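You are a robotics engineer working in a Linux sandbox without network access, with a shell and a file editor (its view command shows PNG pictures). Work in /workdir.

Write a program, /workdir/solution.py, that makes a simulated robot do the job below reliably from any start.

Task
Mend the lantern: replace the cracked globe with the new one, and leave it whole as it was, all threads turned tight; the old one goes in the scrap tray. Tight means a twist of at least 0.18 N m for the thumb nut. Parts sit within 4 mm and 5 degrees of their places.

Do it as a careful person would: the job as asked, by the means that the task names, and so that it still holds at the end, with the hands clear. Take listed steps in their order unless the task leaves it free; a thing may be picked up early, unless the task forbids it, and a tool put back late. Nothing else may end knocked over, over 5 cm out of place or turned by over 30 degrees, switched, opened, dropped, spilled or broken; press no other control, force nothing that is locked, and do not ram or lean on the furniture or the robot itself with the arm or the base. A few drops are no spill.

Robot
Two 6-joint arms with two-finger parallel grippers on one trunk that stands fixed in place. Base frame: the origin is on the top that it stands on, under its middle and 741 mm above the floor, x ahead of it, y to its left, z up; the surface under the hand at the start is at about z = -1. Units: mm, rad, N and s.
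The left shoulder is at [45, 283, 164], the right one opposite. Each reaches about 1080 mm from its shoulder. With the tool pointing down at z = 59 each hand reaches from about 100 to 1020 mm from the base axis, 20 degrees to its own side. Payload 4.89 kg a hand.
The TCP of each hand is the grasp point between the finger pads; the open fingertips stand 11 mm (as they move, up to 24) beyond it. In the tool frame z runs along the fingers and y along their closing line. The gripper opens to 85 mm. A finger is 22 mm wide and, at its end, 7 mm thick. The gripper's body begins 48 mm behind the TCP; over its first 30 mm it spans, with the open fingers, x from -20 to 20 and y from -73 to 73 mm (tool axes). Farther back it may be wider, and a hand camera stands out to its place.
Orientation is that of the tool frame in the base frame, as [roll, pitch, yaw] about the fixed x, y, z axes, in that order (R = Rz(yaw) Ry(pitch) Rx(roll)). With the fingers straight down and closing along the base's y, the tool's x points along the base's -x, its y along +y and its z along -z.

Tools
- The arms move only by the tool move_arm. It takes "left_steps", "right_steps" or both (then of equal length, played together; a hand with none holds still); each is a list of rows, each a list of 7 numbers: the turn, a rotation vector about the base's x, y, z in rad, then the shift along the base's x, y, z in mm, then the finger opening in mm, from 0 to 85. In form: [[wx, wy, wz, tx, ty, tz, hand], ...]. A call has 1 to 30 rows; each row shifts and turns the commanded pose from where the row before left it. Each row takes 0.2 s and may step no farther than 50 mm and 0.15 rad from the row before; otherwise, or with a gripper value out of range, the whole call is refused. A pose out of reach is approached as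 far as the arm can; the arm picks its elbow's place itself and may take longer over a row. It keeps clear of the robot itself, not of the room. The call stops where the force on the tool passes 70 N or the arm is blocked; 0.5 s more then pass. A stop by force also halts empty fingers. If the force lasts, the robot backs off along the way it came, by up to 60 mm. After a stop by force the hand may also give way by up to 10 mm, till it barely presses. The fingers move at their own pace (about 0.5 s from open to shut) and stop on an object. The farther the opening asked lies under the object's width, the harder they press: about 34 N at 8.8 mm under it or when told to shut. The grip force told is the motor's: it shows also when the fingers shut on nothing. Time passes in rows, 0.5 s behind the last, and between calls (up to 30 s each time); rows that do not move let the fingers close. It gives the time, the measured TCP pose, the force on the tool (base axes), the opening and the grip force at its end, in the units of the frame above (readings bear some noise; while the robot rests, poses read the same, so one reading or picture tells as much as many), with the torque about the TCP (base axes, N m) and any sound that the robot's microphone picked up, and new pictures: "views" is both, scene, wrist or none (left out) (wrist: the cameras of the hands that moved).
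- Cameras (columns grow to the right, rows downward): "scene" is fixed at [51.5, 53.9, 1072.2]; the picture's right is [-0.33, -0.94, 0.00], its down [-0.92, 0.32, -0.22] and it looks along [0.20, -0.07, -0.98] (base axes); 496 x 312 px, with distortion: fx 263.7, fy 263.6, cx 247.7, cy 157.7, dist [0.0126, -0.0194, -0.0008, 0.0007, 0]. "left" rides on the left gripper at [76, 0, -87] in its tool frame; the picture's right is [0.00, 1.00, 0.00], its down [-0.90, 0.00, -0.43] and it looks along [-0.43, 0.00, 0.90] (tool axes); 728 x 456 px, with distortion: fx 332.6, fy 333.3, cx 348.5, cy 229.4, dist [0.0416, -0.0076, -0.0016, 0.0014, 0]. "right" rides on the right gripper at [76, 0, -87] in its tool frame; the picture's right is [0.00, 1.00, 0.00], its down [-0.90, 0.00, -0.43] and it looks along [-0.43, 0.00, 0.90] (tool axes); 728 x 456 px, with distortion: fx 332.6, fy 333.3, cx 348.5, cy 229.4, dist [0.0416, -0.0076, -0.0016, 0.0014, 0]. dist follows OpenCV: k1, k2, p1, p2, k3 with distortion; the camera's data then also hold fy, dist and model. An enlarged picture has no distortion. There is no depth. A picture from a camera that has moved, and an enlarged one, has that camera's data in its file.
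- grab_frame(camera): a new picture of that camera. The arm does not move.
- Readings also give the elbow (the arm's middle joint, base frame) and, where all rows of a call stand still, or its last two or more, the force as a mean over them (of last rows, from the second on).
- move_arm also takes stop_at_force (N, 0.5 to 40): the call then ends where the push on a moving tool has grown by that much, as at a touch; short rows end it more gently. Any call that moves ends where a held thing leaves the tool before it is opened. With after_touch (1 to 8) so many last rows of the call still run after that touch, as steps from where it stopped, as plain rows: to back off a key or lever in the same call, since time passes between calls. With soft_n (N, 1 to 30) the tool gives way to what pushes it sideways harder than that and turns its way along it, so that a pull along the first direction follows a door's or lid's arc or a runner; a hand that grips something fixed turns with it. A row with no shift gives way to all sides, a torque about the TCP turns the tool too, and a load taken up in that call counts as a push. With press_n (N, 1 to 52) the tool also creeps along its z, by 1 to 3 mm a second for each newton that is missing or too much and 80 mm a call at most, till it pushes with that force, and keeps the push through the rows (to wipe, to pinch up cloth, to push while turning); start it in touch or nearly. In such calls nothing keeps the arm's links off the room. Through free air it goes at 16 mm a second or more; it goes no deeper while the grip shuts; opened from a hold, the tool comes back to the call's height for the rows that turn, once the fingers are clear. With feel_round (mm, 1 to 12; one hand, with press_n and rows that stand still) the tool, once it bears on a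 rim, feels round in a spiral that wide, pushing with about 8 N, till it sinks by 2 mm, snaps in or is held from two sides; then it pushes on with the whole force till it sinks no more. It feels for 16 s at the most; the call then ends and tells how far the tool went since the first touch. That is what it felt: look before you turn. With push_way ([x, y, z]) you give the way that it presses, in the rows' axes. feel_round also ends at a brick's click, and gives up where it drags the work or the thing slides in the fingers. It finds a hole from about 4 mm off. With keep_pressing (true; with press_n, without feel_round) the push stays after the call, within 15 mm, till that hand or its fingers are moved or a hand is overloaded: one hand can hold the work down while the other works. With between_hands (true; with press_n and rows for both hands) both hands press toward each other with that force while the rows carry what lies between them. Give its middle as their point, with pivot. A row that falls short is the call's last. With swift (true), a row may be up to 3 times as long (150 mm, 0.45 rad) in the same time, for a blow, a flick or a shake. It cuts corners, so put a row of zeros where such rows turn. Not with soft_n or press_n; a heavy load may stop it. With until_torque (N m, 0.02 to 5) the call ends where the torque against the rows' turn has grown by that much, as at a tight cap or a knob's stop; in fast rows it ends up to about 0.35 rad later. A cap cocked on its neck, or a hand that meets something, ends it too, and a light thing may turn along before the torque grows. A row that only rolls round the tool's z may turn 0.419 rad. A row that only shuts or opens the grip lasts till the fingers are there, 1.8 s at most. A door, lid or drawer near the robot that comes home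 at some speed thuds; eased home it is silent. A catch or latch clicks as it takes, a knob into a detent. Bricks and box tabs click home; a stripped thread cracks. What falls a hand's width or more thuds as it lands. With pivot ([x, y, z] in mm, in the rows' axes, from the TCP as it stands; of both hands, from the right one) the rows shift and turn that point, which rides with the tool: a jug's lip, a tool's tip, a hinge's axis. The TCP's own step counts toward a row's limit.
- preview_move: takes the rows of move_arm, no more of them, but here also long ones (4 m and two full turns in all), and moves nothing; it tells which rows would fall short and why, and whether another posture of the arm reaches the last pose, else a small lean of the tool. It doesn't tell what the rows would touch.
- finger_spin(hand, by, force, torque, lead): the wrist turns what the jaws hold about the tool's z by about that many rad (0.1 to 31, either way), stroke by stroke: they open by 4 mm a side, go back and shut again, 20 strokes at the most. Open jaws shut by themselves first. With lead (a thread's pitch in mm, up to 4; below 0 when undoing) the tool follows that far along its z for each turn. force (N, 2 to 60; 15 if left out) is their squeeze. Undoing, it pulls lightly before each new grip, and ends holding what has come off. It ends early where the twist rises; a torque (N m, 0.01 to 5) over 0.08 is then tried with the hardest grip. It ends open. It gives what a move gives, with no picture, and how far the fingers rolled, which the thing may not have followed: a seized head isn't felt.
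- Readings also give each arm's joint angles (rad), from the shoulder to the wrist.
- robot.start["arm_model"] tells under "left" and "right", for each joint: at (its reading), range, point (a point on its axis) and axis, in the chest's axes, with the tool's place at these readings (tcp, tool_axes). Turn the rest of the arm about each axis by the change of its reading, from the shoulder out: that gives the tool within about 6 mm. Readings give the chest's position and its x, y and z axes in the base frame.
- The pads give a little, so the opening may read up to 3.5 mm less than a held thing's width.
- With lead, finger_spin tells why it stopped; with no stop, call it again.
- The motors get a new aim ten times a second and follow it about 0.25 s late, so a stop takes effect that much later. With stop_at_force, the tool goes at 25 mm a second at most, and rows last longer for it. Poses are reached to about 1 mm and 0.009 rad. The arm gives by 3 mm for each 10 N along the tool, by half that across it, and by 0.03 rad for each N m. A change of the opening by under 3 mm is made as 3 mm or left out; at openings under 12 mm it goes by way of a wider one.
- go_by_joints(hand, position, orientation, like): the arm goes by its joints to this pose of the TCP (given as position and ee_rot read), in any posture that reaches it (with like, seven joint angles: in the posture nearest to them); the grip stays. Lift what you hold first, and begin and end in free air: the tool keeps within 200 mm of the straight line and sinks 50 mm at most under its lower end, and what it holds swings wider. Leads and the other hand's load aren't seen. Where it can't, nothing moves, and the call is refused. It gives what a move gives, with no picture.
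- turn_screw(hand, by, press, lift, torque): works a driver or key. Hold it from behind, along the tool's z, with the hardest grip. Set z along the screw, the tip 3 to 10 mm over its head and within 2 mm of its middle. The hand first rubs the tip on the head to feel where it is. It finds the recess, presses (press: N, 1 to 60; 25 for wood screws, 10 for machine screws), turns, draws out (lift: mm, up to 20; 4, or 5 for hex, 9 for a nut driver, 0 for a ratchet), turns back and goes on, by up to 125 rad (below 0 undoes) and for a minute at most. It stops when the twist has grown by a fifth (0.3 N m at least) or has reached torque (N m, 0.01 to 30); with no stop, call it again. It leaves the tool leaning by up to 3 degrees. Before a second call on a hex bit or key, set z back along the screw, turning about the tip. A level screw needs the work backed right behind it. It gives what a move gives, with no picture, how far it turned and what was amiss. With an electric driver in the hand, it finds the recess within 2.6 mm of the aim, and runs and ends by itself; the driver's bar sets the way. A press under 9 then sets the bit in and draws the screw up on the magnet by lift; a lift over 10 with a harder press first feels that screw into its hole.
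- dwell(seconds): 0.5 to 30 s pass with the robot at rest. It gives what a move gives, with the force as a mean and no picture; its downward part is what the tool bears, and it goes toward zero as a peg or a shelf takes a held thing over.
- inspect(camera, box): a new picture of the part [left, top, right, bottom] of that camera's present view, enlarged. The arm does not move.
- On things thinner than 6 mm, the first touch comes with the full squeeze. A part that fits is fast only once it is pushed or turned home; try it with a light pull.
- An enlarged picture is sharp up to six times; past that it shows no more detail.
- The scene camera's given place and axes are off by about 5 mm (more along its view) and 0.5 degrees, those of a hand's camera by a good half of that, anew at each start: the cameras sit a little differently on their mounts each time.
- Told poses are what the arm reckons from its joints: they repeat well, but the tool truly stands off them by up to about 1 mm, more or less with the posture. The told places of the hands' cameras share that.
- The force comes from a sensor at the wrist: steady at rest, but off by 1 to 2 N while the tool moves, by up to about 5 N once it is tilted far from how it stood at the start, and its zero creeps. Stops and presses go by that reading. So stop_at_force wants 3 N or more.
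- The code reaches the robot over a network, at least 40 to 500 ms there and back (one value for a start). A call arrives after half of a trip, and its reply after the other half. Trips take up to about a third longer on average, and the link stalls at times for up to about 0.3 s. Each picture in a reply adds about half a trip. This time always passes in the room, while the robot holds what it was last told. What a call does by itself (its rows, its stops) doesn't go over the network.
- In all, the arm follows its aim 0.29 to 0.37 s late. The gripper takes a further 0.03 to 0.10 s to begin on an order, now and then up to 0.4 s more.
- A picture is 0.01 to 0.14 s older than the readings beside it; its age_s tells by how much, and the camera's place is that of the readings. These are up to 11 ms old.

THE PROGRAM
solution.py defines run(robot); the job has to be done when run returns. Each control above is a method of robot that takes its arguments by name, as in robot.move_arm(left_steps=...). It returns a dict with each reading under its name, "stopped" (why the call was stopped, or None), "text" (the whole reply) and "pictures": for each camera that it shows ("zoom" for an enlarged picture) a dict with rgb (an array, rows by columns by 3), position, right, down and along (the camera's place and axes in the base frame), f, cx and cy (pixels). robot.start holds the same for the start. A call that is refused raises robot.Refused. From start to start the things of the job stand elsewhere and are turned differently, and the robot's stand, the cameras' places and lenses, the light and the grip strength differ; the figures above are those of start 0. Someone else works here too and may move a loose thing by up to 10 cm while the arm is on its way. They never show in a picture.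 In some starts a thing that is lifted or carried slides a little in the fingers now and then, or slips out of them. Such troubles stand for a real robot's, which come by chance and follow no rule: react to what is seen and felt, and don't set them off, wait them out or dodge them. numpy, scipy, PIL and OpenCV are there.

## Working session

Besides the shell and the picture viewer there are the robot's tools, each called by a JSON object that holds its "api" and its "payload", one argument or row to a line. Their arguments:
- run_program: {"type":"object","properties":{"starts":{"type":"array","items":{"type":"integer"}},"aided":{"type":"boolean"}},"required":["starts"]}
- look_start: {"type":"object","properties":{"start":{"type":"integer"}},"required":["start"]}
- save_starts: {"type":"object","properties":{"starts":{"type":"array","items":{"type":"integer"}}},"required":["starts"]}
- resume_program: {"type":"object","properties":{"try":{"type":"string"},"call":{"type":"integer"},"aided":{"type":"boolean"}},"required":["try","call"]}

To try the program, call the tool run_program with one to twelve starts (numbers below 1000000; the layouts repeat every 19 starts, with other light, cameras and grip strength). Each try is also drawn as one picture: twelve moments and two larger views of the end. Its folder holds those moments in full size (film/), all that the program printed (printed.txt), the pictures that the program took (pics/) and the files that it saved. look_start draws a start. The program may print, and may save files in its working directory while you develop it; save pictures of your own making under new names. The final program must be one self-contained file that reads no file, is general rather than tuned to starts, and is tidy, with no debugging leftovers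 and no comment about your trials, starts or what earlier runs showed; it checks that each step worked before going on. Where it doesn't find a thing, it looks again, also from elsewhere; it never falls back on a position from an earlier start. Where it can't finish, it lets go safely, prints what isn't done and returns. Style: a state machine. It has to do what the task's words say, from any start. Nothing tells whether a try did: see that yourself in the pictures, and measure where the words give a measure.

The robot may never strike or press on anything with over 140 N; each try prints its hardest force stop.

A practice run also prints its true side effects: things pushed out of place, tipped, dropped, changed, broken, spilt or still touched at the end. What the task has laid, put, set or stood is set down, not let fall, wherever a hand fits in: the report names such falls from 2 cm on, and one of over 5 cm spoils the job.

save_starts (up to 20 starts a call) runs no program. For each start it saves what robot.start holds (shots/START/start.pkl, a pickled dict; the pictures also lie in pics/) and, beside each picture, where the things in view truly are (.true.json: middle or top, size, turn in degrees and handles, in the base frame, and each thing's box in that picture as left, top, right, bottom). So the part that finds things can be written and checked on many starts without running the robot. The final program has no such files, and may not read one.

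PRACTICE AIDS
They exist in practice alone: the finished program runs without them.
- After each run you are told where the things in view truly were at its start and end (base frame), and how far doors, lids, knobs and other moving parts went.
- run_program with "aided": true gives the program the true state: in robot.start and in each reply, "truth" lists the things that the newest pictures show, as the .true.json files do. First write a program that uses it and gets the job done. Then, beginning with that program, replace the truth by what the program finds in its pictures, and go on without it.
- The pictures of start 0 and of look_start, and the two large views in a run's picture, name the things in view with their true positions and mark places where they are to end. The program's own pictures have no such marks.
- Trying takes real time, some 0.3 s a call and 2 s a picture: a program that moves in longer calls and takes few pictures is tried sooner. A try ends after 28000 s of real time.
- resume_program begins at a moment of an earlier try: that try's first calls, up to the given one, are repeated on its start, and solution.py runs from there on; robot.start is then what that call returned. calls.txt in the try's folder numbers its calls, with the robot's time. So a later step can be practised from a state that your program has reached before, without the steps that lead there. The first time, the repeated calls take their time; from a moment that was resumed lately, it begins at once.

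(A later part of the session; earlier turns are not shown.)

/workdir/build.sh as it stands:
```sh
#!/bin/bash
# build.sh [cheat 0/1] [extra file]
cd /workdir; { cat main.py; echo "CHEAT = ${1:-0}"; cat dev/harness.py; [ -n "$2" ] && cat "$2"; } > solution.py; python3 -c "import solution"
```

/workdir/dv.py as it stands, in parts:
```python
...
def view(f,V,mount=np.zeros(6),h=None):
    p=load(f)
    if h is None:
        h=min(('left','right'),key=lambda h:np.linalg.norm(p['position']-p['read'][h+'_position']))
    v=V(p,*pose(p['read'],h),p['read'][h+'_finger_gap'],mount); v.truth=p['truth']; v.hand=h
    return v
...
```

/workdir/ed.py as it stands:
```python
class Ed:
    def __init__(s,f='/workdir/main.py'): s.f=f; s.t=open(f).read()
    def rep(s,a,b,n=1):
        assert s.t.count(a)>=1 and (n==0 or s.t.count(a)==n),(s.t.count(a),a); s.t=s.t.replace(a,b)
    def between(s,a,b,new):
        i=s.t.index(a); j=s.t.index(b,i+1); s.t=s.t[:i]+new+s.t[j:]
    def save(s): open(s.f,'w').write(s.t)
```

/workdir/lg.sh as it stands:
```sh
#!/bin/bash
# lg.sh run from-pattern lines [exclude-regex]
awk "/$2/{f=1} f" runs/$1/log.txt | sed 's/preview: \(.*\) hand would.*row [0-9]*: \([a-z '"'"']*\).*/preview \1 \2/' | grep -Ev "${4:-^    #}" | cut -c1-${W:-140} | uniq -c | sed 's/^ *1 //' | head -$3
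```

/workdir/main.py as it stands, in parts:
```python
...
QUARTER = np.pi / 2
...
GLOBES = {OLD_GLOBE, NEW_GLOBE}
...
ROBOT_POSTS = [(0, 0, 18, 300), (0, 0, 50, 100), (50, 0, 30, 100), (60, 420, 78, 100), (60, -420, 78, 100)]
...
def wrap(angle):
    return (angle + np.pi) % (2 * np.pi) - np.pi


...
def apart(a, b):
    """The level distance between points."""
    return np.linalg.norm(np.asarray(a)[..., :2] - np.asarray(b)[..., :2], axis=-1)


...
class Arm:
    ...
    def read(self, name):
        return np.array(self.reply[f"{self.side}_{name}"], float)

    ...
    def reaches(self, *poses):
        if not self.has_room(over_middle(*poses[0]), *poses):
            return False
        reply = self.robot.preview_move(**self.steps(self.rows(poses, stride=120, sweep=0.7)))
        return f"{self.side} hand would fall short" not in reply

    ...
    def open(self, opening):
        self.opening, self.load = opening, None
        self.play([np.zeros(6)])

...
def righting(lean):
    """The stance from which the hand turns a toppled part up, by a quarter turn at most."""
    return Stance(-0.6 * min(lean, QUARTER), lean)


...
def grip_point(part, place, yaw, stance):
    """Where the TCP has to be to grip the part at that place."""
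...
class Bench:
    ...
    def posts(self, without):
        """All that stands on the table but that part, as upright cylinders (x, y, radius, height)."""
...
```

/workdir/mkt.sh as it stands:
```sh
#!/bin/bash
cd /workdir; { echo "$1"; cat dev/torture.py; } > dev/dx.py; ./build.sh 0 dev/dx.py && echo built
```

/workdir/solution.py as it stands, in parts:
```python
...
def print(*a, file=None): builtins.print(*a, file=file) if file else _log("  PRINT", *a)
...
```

```bash
cd /workdir && cat dev/harness.py | head -150; W=150 ./lg.sh 045_start5 "#122 " 60
```

```text
# ======================= DEV HARNESS (not part of the final program)
import pickle as _pk, sys as _sys, time as _time
_T = {}; _Y0 = {}; _LOG = []; _N = [0]; _JOB = [None]; _LAST = {}
_NAME = {"thumb nut": "thumb nut", "hood": "lantern hood", "cracked globe": "cracked globe", "new globe": "new globe"}
def _log(*a):
    with open("log.txt", "a") as f: print(*a, file=f)
np.set_printoptions(precision=1, suppress=True, linewidth=200)
class _Spy:
    def __init__(s, robot):
        s._r = robot; s.start = robot.start; s.Refused = robot.Refused; s.n = 0; s.clock = 0; s._note(robot.start)
    def _note(s, r):
        t = r.get("truth")
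        if t:
            if isinstance(t, dict): t = t.get("things", t)
            for x in t: _T[x["name"]] = x; _Y0.setdefault(x["name"], x["yaw"])
            j = _JOB[0]; held = j and j.arm and j.arm.load and _NAME[j.arm.load.name]
            for n, x in _T.items():
                c = np.array(x.get("centre", x.get("top")))
                if n != held and n in _LAST and np.abs(c - _LAST[n]).max() > 2.5: _log("   MOVED", n, _LAST[n], c, x.get("tilt"))
                _LAST[n] = c
    def __getattr__(s, name):
        def call(**k):
            _hook(s, name, k)
            r = getattr(s._r, name)(**k); s.n += 1; s._note(r); s.clock = r.get("clock", s.clock)
            if name == "move_arm":
                h = "left" if "left_steps" in k else "right"
                _log("    #%d %.0fs" % (s.n, s.clock), h[0], len(k[h + "_steps"]), {a: b for a, b in k.items() if "steps" not in a} or "", r[h + "_position"], "j%.2f" % r[h + "_joint angles"][-1],
                     "F", r[h + "_ft_force"], "T", r[h + "_torque"][2], "g", r[h + "_finger_gap"], r[h + "_grip_force"], (r["stopped"] or "")[28:70], r.get("heard", ""))
                for l in r["text"].splitlines():
                    if "leant" in l: _log("  LEANT", l)
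            elif name == "preview_move" and "short" in r["text"]: _log("    preview:", r["text"][:130])
            return r
        return call
def _hook(spy, name, k): pass
_vinit = View.__init__
def _vi(self, picture, tcp, tool, gap, mount):
    _vinit(self, picture, tcp, tool, gap, mount); _N[0] += 1; self.id = _N[0]
    p = dict(picture); p["rgb"] = cv2.imencode(".jpg", p["rgb"], [cv2.IMWRITE_JPEG_QUALITY, 98, cv2.IMWRITE_JPEG_SAMPLING_FACTOR, cv2.IMWRITE_JPEG_SAMPLING_FACTOR_444])[1]
    j = _JOB[0]
    self.rec = dict(args=(p, tcp, tool, gap, mount), truth=dict(_T), state=j.now, part=j.part and j.part.name, level=j.bench.level, stack=[q.name for q in j.bench.stack], calls=[],
                    load=j.arm and j.arm.load and (j.arm.load.name, j.arm.load_place))
    _pk.dump(self.rec, open("v%03d.pkl" % self.id, "wb"))
View.__init__ = _vi
def _true(shape, guess):
    j = _JOB[0]
    ps = [q for q in (NUT, HOOD, OLD_GLOBE, NEW_GLOBE) if q.shape == shape and _NAME[q.name] in _T]
    p = min(ps, key=lambda q: apart(_T[_NAME[q.name]]["centre"], guess)) if ps else None
    x = _T.get(_NAME[p.name] if p else "hire lantern")
    if not x: return None, "?"
    return np.array(x["centre"]) - (p.height if p else 203) / 2 * UP, (p.name if p else "rod" if shape == ROD_TIP else "lantern")
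_locate, _bm, _fit = locate, best_match, fit
_S = {}
def best_match(*a, **k):
    r = _bm(*a, **k); _S["score"] = max(_S.get("score", 0), r[1]); return r
def fit(*a, **k):
    r = _fit(*a, **k); _S["fit"] = r; return r
def locate(view, shape, guess, reach, *a, **k):
    _S.clear(); r = _locate(view, shape, guess, reach, *a, **k); t, name = _true(shape, guess)
    view.rec["calls"].append((name, guess, reach, a, k, t)); _pk.dump(view.rec, open("v%03d.pkl" % view.id, "wb"))
    _log("  LOC v%03d %s %s score %.2f support %.2f" % (view.id, _JOB[0].now, name, _S["score"], _S["fit"][1]), "NONE" if r is None else "", _S["fit"][0], "err", None if t is None else _S["fit"][0] - t)
    if CHEAT and t is not None and apart(t, guess) < reach and abs(t[2] - guess[2]) < 15 and (r is None or np.abs(r - t).max() > 2.5):
        print("CHEAT v%03d" % view.id, _JOB[0].now, name, "none" if r is None else r - t); return t
    return r
_fl, _fy = find_loose, find_toppled
def find_toppled(view, part, lean, centre, reach):
    r = _fy(view, part, lean, centre, reach); x = _T.get(_NAME[part.name])
    if lean == part.lying or r[0] > (0.85 if part in GLOBES else 0.5):
        _log("  %s v%03d %s reach %d score %.2f yaw %.0f" % ("TOPPLED" if lean == part.lying else "PROPPED %.0f" % np.degrees(lean), view.id, part.name, reach, r[0], np.degrees(r[1][2])), "err", x and (r[1][0] - x["centre"])[:2], "tilt", x and (x.get("tilt"), x["yaw"]))
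    return r
def find_loose(view, part, *a):
    r = _fl(view, part, *a); x = _T.get(_NAME[part.name])
    if r and x and (15 < abs(np.degrees(r[1]) - x.get("tilt", 0)) < (165 if part in GLOBES else 200) or apart(r[0], x["centre"]) > 6): _log("  WRONG v%03d" % view.id, part.name, r, (x["centre"], x.get("tilt"), x["yaw"]))
    return r
_sm = solve_mount
def solve_mount(*a):
    r = _sm(*a); _log("  MOUNT", r[0] * [1, 1, 1, 1e3, 1e3, 1e3], r[1], "misfit %.2f" % r[2]); return r
def _wrap_state(name):
    f = getattr(Job, name)
    def g(self):
        self.now = name; _log("STATE", name, self.part and self.part.name, self.goal and self.goal.name, self.arm and self.arm.side, "#%d %.0fs" % (self.robot.n, self.robot.clock))
        if name == "search" and _T: x = _T.get(_NAME[self.part.name]); _log("  LOST", x and (x["name"], x["centre"], x.get("tilt")))
        try: return f(self)
        except Exception as e: _log("  EXC", repr(e)); raise
    setattr(Job, name, g)
for _s in State:
    if hasattr(Job, _s.name.lower()): _wrap_state(_s.name.lower())
def _after(job): pass
_fa = Arm.follow_aim
def _fa2(self, rows, reset):
    p = self.aim[0] + sum(r[3:] for r in rows)
    if not reset: open("aim.txt", "a").write("%d %.2f %.2f %.2f\n" % (bool(self.load), *(self.point - p)))
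    _fa(self, rows, reset)
Arm.follow_aim = _fa2
def run(robot):
    spy = _Spy(robot); job = _JOB[0] = Job(spy); job.now = "init"; job.run(); _after(job)
    if _T: _log("YAW0", _Y0)
    if _T: _log("END", [(n, x.get("centre"), x.get("tilt"), x["yaw"]) for n, x in _T.items()])
  INJECT thumb nut intray 0.9 [214.  204.  147.5]
STATE recover thumb nut TABLE right #124 233s
STATE search thumb nut TABLE right #127 237s
  LOST ('thumb nut', [389.0, 240.0, 1.0], 180)
  LOC v029 search lantern score 0.87 support 1.00  [202.  -75.3  -6.6] err [-1.   0.7 -0.1]
  LOC v029 search rod score 0.73 support 0.93  [202.3 -75.5  -6.5] err [-0.7  0.5  0. ]
  LOC v031 search new globe score 0.80 support 1.00  [ 236.  -280.4   -6.5] err [ 0.   1.6 -0. ]
  LOC v032 search thumb nut score 0.10 support 0.38 NONE [181.2 198.7  -2.5] err [-207.8  -41.3    4.5]
  TOPPLED v032 thumb nut reach 25 score 0.00 yaw 0 err [-189.3  -21.1] tilt (180, 90.0)
  LOC v034 search thumb nut score 0.59 support 0.78  [384.7 241.3  -6.5] err [-4.3  1.3  0.5]
STATE approach thumb nut TABLE right #142 253s
      3     preview right joint 
  LOC v035 approach thumb nut score 0.86 support 0.88  [388.4 241.3  -6.5] err [-0.6  1.3  0.5]
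STATE grasp thumb nut TABLE right #149 260s
STATE lift thumb nut TABLE right #154 275s
STATE turn_up thumb nut TABLE right #156 279s
STATE carry thumb nut TABLE right #156 279s
STATE set_down thumb nut TABLE right #158 287s
STATE let_go thumb nut TABLE right #160 295s
  LOC v036 let_go thumb nut score 0.39 support 0.56 NONE [272.   70.   -6.5] err [-5.   4.  -5.5]
  TOPPLED v036 thumb nut reach 20 score 0.73 yaw -52 err [-1.1  1.3] tilt (90, -143.0)
STATE approach thumb nut TABLE right #165 302s
  LOC v037 approach thumb nut score 0.28 support 0.57 NONE [269.6  64.5  -6.5] err [-7.4 -1.5 -5.5]
  TOPPLED v037 thumb nut reach 40 score 0.60 yaw -52 err [-1.1  1. ] tilt (90, -143.0)
STATE grasp thumb nut TABLE right #170 315s
STATE lift thumb nut TABLE right #174 328s
STATE turn_up thumb nut TABLE right #176 332s
STATE carry thumb nut TABLE right #176 332s
STATE set_down thumb nut TABLE right #178 335s
STATE let_go thumb nut TABLE right #180 343s
  LOC v038 let_go thumb nut score 0.29 support 0.64 NONE [330.1  49.4  -6.5] err [ 9.1  0.4 -5.5]
  TOPPLED v038 thumb nut reach 20 score 0.70 yaw -104 err [-0.7  1.5] tilt (90, 166.0)
STATE approach thumb nut TABLE right #183 347s
  LOC v039 approach thumb nut score 0.28 support 0.61 NONE [330.6  49.6  -6.5] err [ 9.6  0.6 -5.5]
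  TOPPLED v039 thumb nut reach 40 score 0.65 yaw -104 err [-1.   1.8] tilt (90, 166.0)
STATE grasp thumb nut TABLE right #188 360s
STATE lift thumb nut TABLE right #192 371s
STATE turn_up thumb nut TABLE right #194 376s
STATE carry thumb nut TABLE right #194 376s
STATE set_down thumb nut TABLE right #196 378s
STATE let_go thumb nut TABLE right #198 386s
  LOC v040 let_go thumb nut score 0.27 support 0.69 NONE [318.1  47.5  -6.5] err [-1.9 -1.5 -5.5]
  TOPPLED v040 thumb nut reach 20 score 0.69 yaw -104 err [0.  1.5] tilt (90, 166.0)
STATE approach thumb nut TABLE right #201 390s
  LOC v041 approach thumb nut score 0.32 support 0.72 NONE [319.   47.3  -6.5] err [-1.  -1.7 -5.5]
  TOPPLED v041 thumb nut reach 40 score 0.65 yaw -104 err [0.  1.5] tilt (90, 166.0)
STATE grasp thumb nut TABLE right #206 403s
STATE lift thumb nut TABLE right #210 414s
STATE turn_up thumb nut TABLE right #212 419s
STATE carry thumb nut TABLE right #212 419s
STATE set_down thumb nut TABLE right #214 420s
STATE let_go thumb nut TABLE right #216 429s
   MOVED thumb nut [320.  49.   7.] [316.  50.   7.] 90
  LOC v042 let_go thumb nut score 0.28 support 0.64 NONE [323.8  45.6  -6.5] err [ 7.8 -4.4 -5.5]
  TOPPLED v042 thumb nut reach 20 score 0.72 yaw -104 err [-0.5  1.7] tilt (90, 166.0)
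STATE approach thumb nut TABLE right #219 433s
  LOC v043 approach thumb nut score 0.35 support 0.68 NONE [324.4  45.5  -6.5] err [ 8.4 -4.5 -5.5]
  TOPPLED v043 thumb nut reach 40 score 0.65 yaw -103 err [-0.2  1.7] tilt (90, 166.0)
STATE grasp thumb nut TABLE right #224 445s
STATE lift thumb nut TABLE right #228 457s
```

```bash
cd /workdir && cat dev/torture.py
```

```text
# drop each part again and again near obstacles
import builtins
def print(*a, file=None): builtins.print(*a, file=file) if file else _log("  PRINT", *a)
class _Next(Exception): pass
def run(robot):
    spy = _Spy(robot); job = _JOB[0] = Job(spy); job.now = "init"; b = job.bench
    rng = np.random.default_rng(int(spy.start["pictures"]["left"]["rgb"].sum()) + SEED)
    todo = [[p, n] for p, n in zip((NUT, HOOD, OLD_GLOBE, NEW_GLOBE), ROUNDS)]; out = []
    def decide():
        job.part, job.goal = todo[0][0], Goal.TABLE
        if todo[0][1] < 0:
            todo.pop(0)
            return State.DECIDE if todo else State.DONE
        return State.APPROACH
    job.decide = decide
    carry = job.carry
    def dropper():
        arm, part = job.arm, job.part
        if b.lean(part)[0] or job.stance.tilt: return carry()
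        if out and out[-1][-1] == "?": out[-1] = out[-1][:-1] + "ok#%d" % spy.n
        todo[0][1] -= 1
        if todo[0][1] < 0: return carry()
        for _ in range(200):
            kind = rng.choice(KINDS); a = rng.uniform(-np.pi, np.pi); d = rng.uniform(15, 70) + part.radius
            c, r = {"lantern": (b.lantern, 57), "tray": (b.tray[0], 75), "intray": (b.tray[0], -d), "leaflet": (b.leaflet[0], 75), "pole": (np.zeros(3), 80), "base": (np.array([60, 420 * rng.choice([-1, 1]), 0]), 130)}[kind]
            p = b.over(c + (r + d) * ahead(a)); z = rng.uniform(60, 200) + part.grip
            if kind != "intray" and b.highest_between(p, p, part) > 0: continue
            yaw = arm.heading(p) + rng.uniform(-2.4, 2.4); tilt = rng.choice(T_TILTS) * rng.choice([-1, 1]); q = b.over(p, z)
            if p[0] > 60 and b.clearance(arm.balls(q, yaw, tilt, [85]), part) > 30 and arm.reaches((b.over(p, 320), yaw, tilt), (q, yaw, tilt), (q - 20 * ahead(a), yaw, tilt)): break
        arm.go(b.over(p, 330), yaw, tilt); arm.go(q, yaw, tilt)
        _log("  INJECT", part.name, kind, tilt, q); out.append("%s %s #%d ?" % (part.name, kind, spy.n))
        arm.opening = 85; arm.play([np.r_[0, 0, 0, -7 * ahead(a)]] * 3); arm.load = None; spy.dwell(seconds=3)
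        b.loose[part] = b.over(arm.point); job.survey = lambda: State.RECOVER; raise _Next
    job.carry = dropper
    def give_up(f):
        x = _T[_NAME[job.part.name]]; out[-1] = out[-1][:-1] + "FAIL %s %s %s" % (f, x["centre"], x.get("tilt"))
        Job.give_up(job, f); todo.pop(0); b.loose.pop(job.part, None); job.survey = lambda: State.DECIDE; raise _Next
    job.give_up = give_up
    while todo:
        try: job.run()
        except _Next: pass
    for o in out: _log("OUT", o)
    builtins.print(sum("ok" in o for o in out), "of", len(out), [o for o in out if "FAIL" in o])
```

```bash
cd /workdir && cat > /tmp/e1.py <<'EOF'
from ed import Ed
e = Ed()
e.rep('''from itertools import product

import cv2''', '''from itertools import product
from typing import NamedTuple

import cv2''')
e.rep('''
# How the hand meets a part: its tilt, the part's lean toward its yaw, and whether it takes a lying part by the two
# ends or only presses on top of it with shut fingers.
Stance = namedtuple("Stance", "tilt lean by_ends on_top", defaults=(0.0, 0.0, False, False))
TILTS = (0, -0.3, 0.3, -0.6, 0.6)
''', '''TILTS = (0, -0.3, 0.3, -0.6, 0.6)


class Stance(NamedTuple):
    """How the hand meets a part."""

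    tilt: float = 0.0       # of the hand
    lean: float = 0.0       # of the part
    turn: float = 0.0       # of the hand's yaw from the way in which the part leans
    on_top: bool = False    # the shut fingers only press on the part

    @property
    def by_ends(self):
        return abs(self.turn) == QUARTER
''')
e.rep('''    grips = (False, True) if lean == QUARTER else (False,)
    stances = [Stance(tilt, lean, by_ends) for tilt in TILTS for by_ends in grips]
    return [righting(lean)] + stances if lean else stances


def turns_for(part, stance):
    """The yaws of the hand for that stance, from the way in which the lying part's top points."""
    if stance.by_ends:
        return np.array([-QUARTER, QUARTER])
    either_way = stance.lean == QUARTER and (part in GLOBES or stance != righting(QUARTER))
    return np.array([0, np.pi] if either_way else [0])
''', '''    turns = (0,) if lean != QUARTER else (0, QUARTER) if part in GLOBES else (0, np.pi, QUARTER, -QUARTER)
    stances = [Stance(tilt, lean, turn) for tilt in TILTS for turn in turns]
    return [righting(lean)] + stances if lean else stances
''')
e.rep('''            among = toward + skew + turns_for(part, stance) if 0 < lean < np.pi and not stance.on_top else None
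''', '''            among = tops + skew + stance.turn if 0 < lean < np.pi and not stance.on_top else None
''')
e.rep('''        choice, ways = None, [(0, Stance())]
''', '''        tops = toward + np.array([0, np.pi] if part in GLOBES and lean == QUARTER else [0])
        choice, ways = None, [(0, Stance())]
''')
e.rep('''righting(stance.lean) if stance.lean > 1 and not stance.by_ends else Stance()]''', '''righting(stance.lean) if stance.lean > 1 else Stance()]''')
e.rep('''            poses = [(grip_point(part, place, yaw, stance), yaw, stance.tilt) for stance in stances]
''', '''            yaws = [heading + wrap(yaw - heading + stance.turn - stances[0].turn) for stance in stances]
            poses = [(grip_point(part, place, way, stance), way, stance.tilt) for way, stance in zip(yaws, stances)]
''')
e.rep('''            if arm.reaches(*((end, yaw, tilt) for point, _, tilt in poses
''', '''            if arm.reaches(*((end, way, tilt) for point, way, tilt in poses
''')
e.rep('''        for x, y, radius, height in self.posts(without):
            if apart((x, y), view.origin) < 500:''', '''        for x, y, radius, height in (*ROBOT_POSTS, *self.posts(without)):
            if apart((x, y), view.origin) < 500:''')
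e.save()
EOF
PYTHONPATH=/workdir python3 /tmp/e1.py && grep -n "turns_for\|by_ends" main.py dev/*.py | grep -v "^dev/dx" ; awk 'length>120{print FILENAME": "FNR}' main.py; W=150 ./lg.sh 045_start15 "INJECT" 400 | grep -E "INJECT|WRONG|PRINT|LOST|OUT" | head -50
```

```text
main.py:76:    def by_ends(self):
main.py:684:    return part.height if stance.by_ends else part.width
main.py:693:    if stance.by_ends:
  INJECT thumb nut lantern -0.9 [222.1 219.2 147.7]
  LOST ('thumb nut', [262.0, 167.0, 1.0], 180)
  INJECT thumb nut base -0.5 [ 77.3 218.5 194.9]
  LOST ('thumb nut', [80.0, 248.0, 1.0], 180)
  PRINT Setback: the thumb nut slipped out of the fingers.
  LOST ('thumb nut', [377.0, -23.0, 1.0], 0)
  PRINT Setback: the thumb nut slipped out of the fingers.
  LOST ('thumb nut', [508.0, 32.0, 6.0], 55)
  PRINT Not finished, as the thumb nut was not found: the new globe is not on the lantern; the thumb nut is not on the lantern; the cracked globe is n
  INJECT hood lantern 0.5 [292.7 300.8 156.9]
  LOST ('lantern hood', [283.0, 287.0, 10.0], 0)
  PRINT Setback: the hood is not between the fingers.
  LOST ('lantern hood', [202.0, 325.0, 10.0], 0)
  INJECT hood tray -0.5 [277.7 -32.9 176.8]
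  LOST ('lantern hood', [278.0, -34.0, 10.0], 0)
  INJECT hood intray -0.9 [156.  96. 126.]
  LOST ('lantern hood', [142.0, 72.0, 28.0], 17)
  INJECT cracked globe lantern 0.9 [281.4  40.  182. ]
  LOST ('cracked globe', [257.0, 18.0, 21.0], 90)
  INJECT cracked globe intray -0.5 [154.   96.  187.5]
  LOST ('cracked globe', [186.0, 54.0, 37.0], 68)
  WRONG v173 cracked globe (array([ 21.4, -31.3,  -7. ]), 1.5707963267948966, np.float64(-3.141592653589793)) ([186.0, 54.0, 37.0], 68, -87.0)
  LOST ('cracked globe', [186.0, 54.0, 37.0], 68)
```

```bash
cd /workdir && ./mkt.sh 'SEED=1; ROUNDS=(6,0,3,0); KINDS=["lantern","tray","intray","leaflet","lantern","base"]; T_TILTS=[0.5,0.9]'
```

```text
built
```

{"api": "run_program", "payload": {
  "starts": [5],
  "aided": true
}}

```text
start 5: the program ran to its end; ended at 2995 s after 4609 calls; force stops 0; side effects: wl nut was dropped, not set down; picture: runs/046_start5/film.png
truly, at the start (base frame, mm): hire lantern middle [203.0, -76.0, 95.0], turned -84.0 degrees; new globe middle [236.0, -282.0, 31.0], turned 155.0 degrees; lantern hood middle [203.0, -76.0, 165.0], turned -84.0 degrees; thumb nut middle [203.0, -76.0, 190.0], turned -84.0 degrees; scrap tray inside top [213.0, 207.0, -3.0], turned -86.0 degrees; enamel mug middle [677.0, -486.0, 33.0], turned -80.0 degrees; lantern leaflet middle [490.0, -136.0, 126.0], turned -95.0 degrees
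truly, at the end (base frame, mm): hire lantern middle [201.0, -77.0, 95.0], turned -81.0 degrees; new globe middle [290.0, -205.0, 31.0], turned 154.0 degrees; lantern hood middle [395.0, 213.0, 10.0], turned -81.0 degrees; thumb nut middle [11.0, 346.0, 1.0], turned 122.0 degrees; cracked globe middle [305.0, 49.0, 31.0], turned 75.0 degrees; scrap tray inside top [213.0, 207.0, -3.0], turned -86.0 degrees; lantern leaflet middle [490.0, -136.0, 126.0], turned -95.0 degrees
6 of 7 ["thumb nut base #898 FAIL the step 'search' was needed too often [11.0, 346.0, 1.0] 180"]
```

```bash
cd /workdir; grep -E "^OUT|LEANT" runs/046_start5/log.txt; W=150 ./lg.sh 046_start5 "#89[0-9] " 60
```

```text
OUT thumb nut intray #121 ok#810
OUT thumb nut lantern #813 ok#843
OUT thumb nut intray #846 ok#893
OUT thumb nut base #898 FAIL the step 'search' was needed too often [11.0, 346.0, 1.0] 180
OUT cracked globe lantern #4423 ok#4459
OUT cracked globe lantern #4462 ok#4549
OUT cracked globe lantern #4552 ok#4585
STATE lift thumb nut TABLE right #891 971s
STATE turn_up thumb nut TABLE right #893 975s
    preview right the arm would meet the robot's body
    preview right the arm is stretched
  INJECT thumb nut base 0.9 [ 61.4 238.5 219.4]
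STATE recover thumb nut TABLE right #900 986s
STATE search thumb nut TABLE right #903 990s
  LOST ('thumb nut', [11.0, 346.0, 1.0], 180)
  LOC v126 search lantern score 0.86 support 1.00  [201.1 -76.   -6.7] err [ 0.1  1.  -0.2]
  LOC v126 search rod score 0.78 support 0.99  [200.1 -75.9  -6.5] err [-0.9  1.1  0. ]
  LOC v128 search new globe score 0.82 support 1.00  [ 235.8 -280.3   -6.5] err [-0.2  1.7 -0. ]
    preview right the arm would meet the other arm
  LOC v129 search thumb nut score 0.18 support 0.42 NONE [ 43.4 261.3  -6.5] err [ 32.4 -84.7   0.5]
  TOPPLED v129 thumb nut reach 25 score 0.00 yaw 0 err [ 50.4 -87. ] tilt (180, 122.0)
  LOC v131 search thumb nut score 0.61 support 0.79  [ 10.6 343.3  -6.5] err [-0.4 -2.7  0.5]
STATE approach thumb nut TABLE right #919 1007s
    preview right the arm would meet the robot's body
      2     preview right the arm is stretched
    preview right the arm would meet the robot's body
    preview right joint 
    preview right the arm would meet the robot's body
    preview right the arm would meet the other arm
    preview right the arm would meet the robot's body
    preview right the arm would meet the other arm
    preview right the arm is stretched
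    preview right the arm would meet the robot's body
      8     preview right the arm would meet the other arm
      8     preview left the arm would meet the robot's body
     44     preview right the arm would meet the other arm
    preview left the arm would meet the robot's body
    preview left the arm can't take that pose from this posture
     22     preview right the arm would meet the other arm
    preview left the arm can't take that pose from this posture
    preview right the arm is stretched
      3     preview right the arm would meet the robot's body
     17     preview right the arm would meet the other arm
    preview right the arm would meet the robot's body
      3     preview left the arm would meet the robot's body
     17     preview right the arm would meet the other arm
      2     preview right the arm would meet the robot's body
    preview right the arm is stretched
     46     preview right the arm would meet the other arm
    preview left the arm would meet the robot's body
      2     preview left the arm can't take that pose from this posture
      2     preview left the arm would meet the robot's body
    preview left the arm can't take that pose from this posture
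     21     preview right the arm would meet the other arm
    preview right the arm would meet the robot's body
      4     preview left the arm can't take that pose from this posture
      4     preview right the arm would meet the robot's body
     18     preview right the arm would meet the other arm
      4     preview left the arm would meet the robot's body
      3     preview right the arm would meet the robot's body
     14     preview right the arm would meet the other arm
      3     preview right the arm would meet the robot's body
      2     preview right the arm would meet the other arm
    preview left the arm can't take that pose from this posture
  PRINT No hand gets at the thumb nut where it seems to be.
STATE search thumb nut TABLE left #1189 1021s
  LOST ('thumb nut', [11.0, 346.0, 1.0], 180)
```

```bash
cd /workdir && W=150 ./lg.sh 046_start5 "#12[0-9] " 110 "^    #|preview|LOC|STATE (lift|turn_up|set_down)"
```

```text
  INJECT thumb nut intray 0.9 [214.  204.  147.5]
   MOVED thumb nut [385. 180.   7.] [384. 176.   7.] 90
STATE recover thumb nut TABLE right #123 229s
STATE search thumb nut TABLE right #126 234s
  LOST ('thumb nut', [384.0, 176.0, 7.0], 90)
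  TOPPLED v032 thumb nut reach 25 score 0.00 yaw 0 err [-185.4   42.8] tilt (90, -110.0)
  TOPPLED v034 thumb nut reach 10 score 0.61 yaw 160 err [ 3.  -0.4] tilt (90, -110.0)
STATE approach thumb nut TABLE right #141 250s
  TOPPLED v035 thumb nut reach 40 score 0.74 yaw -20 err [-1.   1.6] tilt (90, -110.0)
STATE grasp thumb nut TABLE right #145 256s
STATE carry thumb nut TABLE right #152 275s
  EXC Slipped('the thumb nut slipped out of the fingers')
  PRINT Setback: the thumb nut slipped out of the fingers.
STATE recover thumb nut TABLE right #154 282s
STATE search thumb nut TABLE right #157 286s
  LOST ('thumb nut', [95.0, 43.0, 11.0], 87)
  TOPPLED v040 thumb nut reach 25 score 0.00 yaw 0 err [237.8  51.7] tilt (87, 113.0)
  TOPPLED v042 thumb nut reach 10 score 0.00 yaw 0 err [200.1  12.7] tilt (87, 113.0)
  TOPPLED v041 thumb nut reach 260 score 0.25 yaw -175 err [ 61.5 290.2] tilt (87, 113.0)
  TOPPLED v043 thumb nut reach 9 score 0.17 yaw -178 err [ 64.4 289.4] tilt (87, 113.0)
  TOPPLED v045 thumb nut reach 10 score 0.00 yaw 0 err [122.1  73.8] tilt (87, 113.0)
  TOPPLED v044 thumb nut reach 260 score 0.34 yaw -123 err [158.  -82.3] tilt (87, 113.0)
  TOPPLED v046 thumb nut reach 9 score 0.22 yaw -167 err [165.2 -87.5] tilt (87, 113.0)
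  TOPPLED v048 thumb nut reach 10 score 0.00 yaw 0 err [215.7  68.6] tilt (87, 113.0)
  TOPPLED v047 thumb nut reach 260 score 0.28 yaw -133 err [158.7 -84.6] tilt (87, 113.0)
  TOPPLED v049 thumb nut reach 9 score 0.14 yaw 157 err [161.6 -90.9] tilt (87, 113.0)
  TOPPLED v051 thumb nut reach 10 score 0.00 yaw 0 err [ 95.9 -49.5] tilt (87, 113.0)
  TOPPLED v050 thumb nut reach 260 score 0.29 yaw -143 err [160.5 -88.5] tilt (87, 113.0)
  TOPPLED v052 thumb nut reach 9 score 0.36 yaw 25 err [157.2 -94. ] tilt (87, 113.0)
  TOPPLED v054 thumb nut reach 10 score 0.00 yaw 0 err [444.3 219.6] tilt (87, 113.0)
  TOPPLED v053 thumb nut reach 260 score 0.20 yaw -90 err [457.3  42.4] tilt (87, 113.0)
  TOPPLED v055 thumb nut reach 9 score 0.16 yaw -79 err [466.   40.7] tilt (87, 113.0)
  TOPPLED v057 thumb nut reach 10 score 0.00 yaw 0 err [444.6 198.8] tilt (87, 113.0)
  TOPPLED v056 thumb nut reach 260 score 0.09 yaw -112 err [623.3 124.1] tilt (87, 113.0)
  WRONG v059 thumb nut (array([58.5, 34.1, -6.5]), 3.141592653589793, 0.0) ([95.0, 43.0, 11.0], 87, 113.0)
STATE approach thumb nut TABLE right #202 349s
  TOPPLED v060 thumb nut reach 40 score 0.01 yaw 65 err [-8.5  2.8] tilt (87, 113.0)
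STATE search thumb nut TABLE right #218 360s
  LOST ('thumb nut', [95.0, 43.0, 11.0], 87)
  TOPPLED v065 thumb nut reach 25 score 0.10 yaw 89 err [-39.3   3.1] tilt (87, 113.0)
  TOPPLED v067 thumb nut reach 10 score 0.11 yaw 144 err [-248.1  -41.9] tilt (87, 113.0)
  TOPPLED v066 thumb nut reach 260 score 0.16 yaw -41 err [-234.1  -43.7] tilt (87, 113.0)
  TOPPLED v068 thumb nut reach 9 score 0.05 yaw -56 err [-238.9  -46.1] tilt (87, 113.0)
  WRONG v070 thumb nut (array([55.4, 36.4, -6.5]), 3.141592653589793, 0.0) ([95.0, 43.0, 11.0], 87, 113.0)
STATE approach thumb nut TABLE right #238 383s
  WRONG v071 thumb nut (array([55.4, 31.1, -6.5]), 3.141592653589793, 0.0) ([95.0, 43.0, 11.0], 87, 113.0)
STATE grasp thumb nut TABLE left #252 398s
  EXC Setback('the left arm fell short of its aim')
  PRINT Setback: the left arm fell short of its aim.
STATE recover thumb nut TABLE left #257 409s
STATE search thumb nut TABLE left #260 414s
  LOST ('thumb nut', [95.0, 43.0, 11.0], 87)
  WRONG v076 thumb nut (array([55.6, 34.3, -6.5]), 3.141592653589793, 0.0) ([95.0, 43.0, 11.0], 87, 113.0)
STATE approach thumb nut TABLE left #273 430s
  TOPPLED v077 thumb nut reach 40 score 0.01 yaw -111 err [-1.1 -2.2] tilt (87, 113.0)
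STATE search thumb nut TABLE right #367 474s
  LOST ('thumb nut', [95.0, 43.0, 11.0], 87)
  TOPPLED v082 thumb nut reach 25 score 0.17 yaw 91 err [-39.5   6.4] tilt (87, 113.0)
  TOPPLED v084 thumb nut reach 10 score 0.05 yaw 164 err [-241.9  -38.8] tilt (87, 113.0)
  TOPPLED v083 thumb nut reach 260 score 0.22 yaw -44 err [-233.1  -43. ] tilt (87, 113.0)
  TOPPLED v085 thumb nut reach 9 score 0.06 yaw -17 err [-237.4  -46.1] tilt (87, 113.0)
  WRONG v087 thumb nut (array([55.2, 36.2, -6.5]), 3.141592653589793, 0.0) ([95.0, 43.0, 11.0], 87, 113.0)
STATE approach thumb nut TABLE right #387 497s
  TOPPLED v088 thumb nut reach 40 score 0.26 yaw -128 err [-35.8  -6. ] tilt (87, 113.0)
STATE search thumb nut TABLE left #481 542s
  LOST ('thumb nut', [95.0, 43.0, 11.0], 87)
  WRONG v093 thumb nut (array([55.5, 33.7, -6.5]), 3.141592653589793, 0.0) ([95.0, 43.0, 11.0], 87, 113.0)
STATE approach thumb nut TABLE left #494 559s
  WRONG v094 thumb nut (array([58. , 33. , -6.5]), 3.141592653589793, 0.0) ([95.0, 43.0, 11.0], 87, 113.0)
STATE grasp thumb nut TABLE left #597 608s
  EXC Setback('the left arm fell short of its aim')
  PRINT Setback: the left arm fell short of its aim.
STATE recover thumb nut TABLE left #602 617s
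STATE search thumb nut TABLE left #605 622s
  LOST ('thumb nut', [95.0, 43.0, 11.0], 87)
  WRONG v099 thumb nut (array([55.7, 34.1, -6.5]), 3.141592653589793, 0.0) ([95.0, 43.0, 11.0], 87, 113.0)
STATE approach thumb nut TABLE left #618 638s
  WRONG v100 thumb nut (array([58.4, 35. , -6.5]), 3.141592653589793, 0.0) ([95.0, 43.0, 11.0], 87, 113.0)
STATE grasp thumb nut TABLE right #741 697s
   MOVED thumb nut [95. 43. 11.] [57. 34.  1.] 180
STATE carry thumb nut TABLE right #748 714s
STATE let_go thumb nut TABLE right #753 733s
STATE approach thumb nut TABLE right #758 740s
STATE grasp thumb nut TABLE right #762 742s
STATE carry thumb nut TABLE right #769 762s
STATE let_go thumb nut TABLE right #773 775s
  TOPPLED v103 thumb nut reach 20 score 0.70 yaw -67 err [-0.7  1.2] tilt (90, -158.0)
STATE approach thumb nut TABLE right #778 782s
  TOPPLED v104 thumb nut reach 40 score 0.64 yaw -68 err [-0.2 -1.1] tilt (90, -158.0)
STATE grasp thumb nut TABLE left #784 794s
STATE carry thumb nut TABLE left #791 814s
STATE let_go thumb nut TABLE left #795 826s
STATE approach thumb nut TABLE left #800 833s
STATE grasp thumb nut TABLE left #803 835s
  INJECT thumb nut lantern -0.5 [  99.2 -140.3  212.6]
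STATE recover thumb nut TABLE left #815 863s
STATE search thumb nut TABLE left #818 867s
  LOST ('thumb nut', [102.0, -136.0, 1.0], 0)
STATE approach thumb nut TABLE left #834 885s
STATE grasp thumb nut TABLE left #837 889s
  INJECT thumb nut intray 0.9 [214.  206.  202.4]
STATE recover thumb nut TABLE left #848 916s
STATE search thumb nut TABLE left #851 921s
  LOST ('thumb nut', [182.0, 323.0, 1.0], 0)
  TOPPLED v120 thumb nut reach 25 score 0.00 yaw 0 err [  52.7 -111. ] tilt (0, -94.0)
STATE approach thumb nut TABLE left #866 940s
STATE grasp thumb nut TABLE right #886 958s
  INJECT thumb nut base 0.9 [ 61.4 238.5 219.4]
STATE recover thumb nut TABLE right #900 986s
STATE search thumb nut TABLE right #903 990s
```

```bash
cd /workdir && cp main.py main_v6.py && python3 - <<'EOF'
import ast, collections, re
src = open("main.py").read(); tree = ast.parse(src)
words = collections.Counter(re.findall(r"[A-Za-z_]\w*", src))
defs = set()
for n in ast.walk(tree):
    if isinstance(n, (ast.FunctionDef, ast.ClassDef)): defs.add(n.name)
    elif isinstance(n, ast.Name) and isinstance(n.ctx, ast.Store): defs.add(n.id)
    elif isinstance(n, ast.Attribute) and isinstance(n.ctx, ast.Store): defs.add(n.attr)
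    elif isinstance(n, ast.alias): defs.add(n.asname or n.name)
    elif isinstance(n, ast.arg): defs.add(n.arg)
print("used once:", sorted(d for d in defs if words[d] < 2))
for f in ast.walk(tree):
    if isinstance(f, ast.FunctionDef):
        st = {n.id for n in ast.walk(f) if isinstance(n, ast.Name) and isinstance(n.ctx, ast.Store)} | {a.arg for a in f.args.args}
        ld = {n.id for n in ast.walk(f) if isinstance(n, ast.Name) and isinstance(n.ctx, ast.Load)}
        if st - ld - {"_", "self"}: print(f.name, st - ld - {"_", "self"})
EOF
awk 'length>120{print FNR}' main.py; grep -niE "start [0-9]|trial|debug|truth|todo|open\(\"|pickle|earlier" main.py; cp main.py solution.py; python3 -c "import solution" && echo ok
```

```text
used once: ['approach', 'calibrate', 'carry', 'decide', 'drag', 'grasp', 'let_go', 'lift', 'recover', 'screw', 'set_down', 'survey', 'tighten', 'turn_up', 'unscrew']
ok
```

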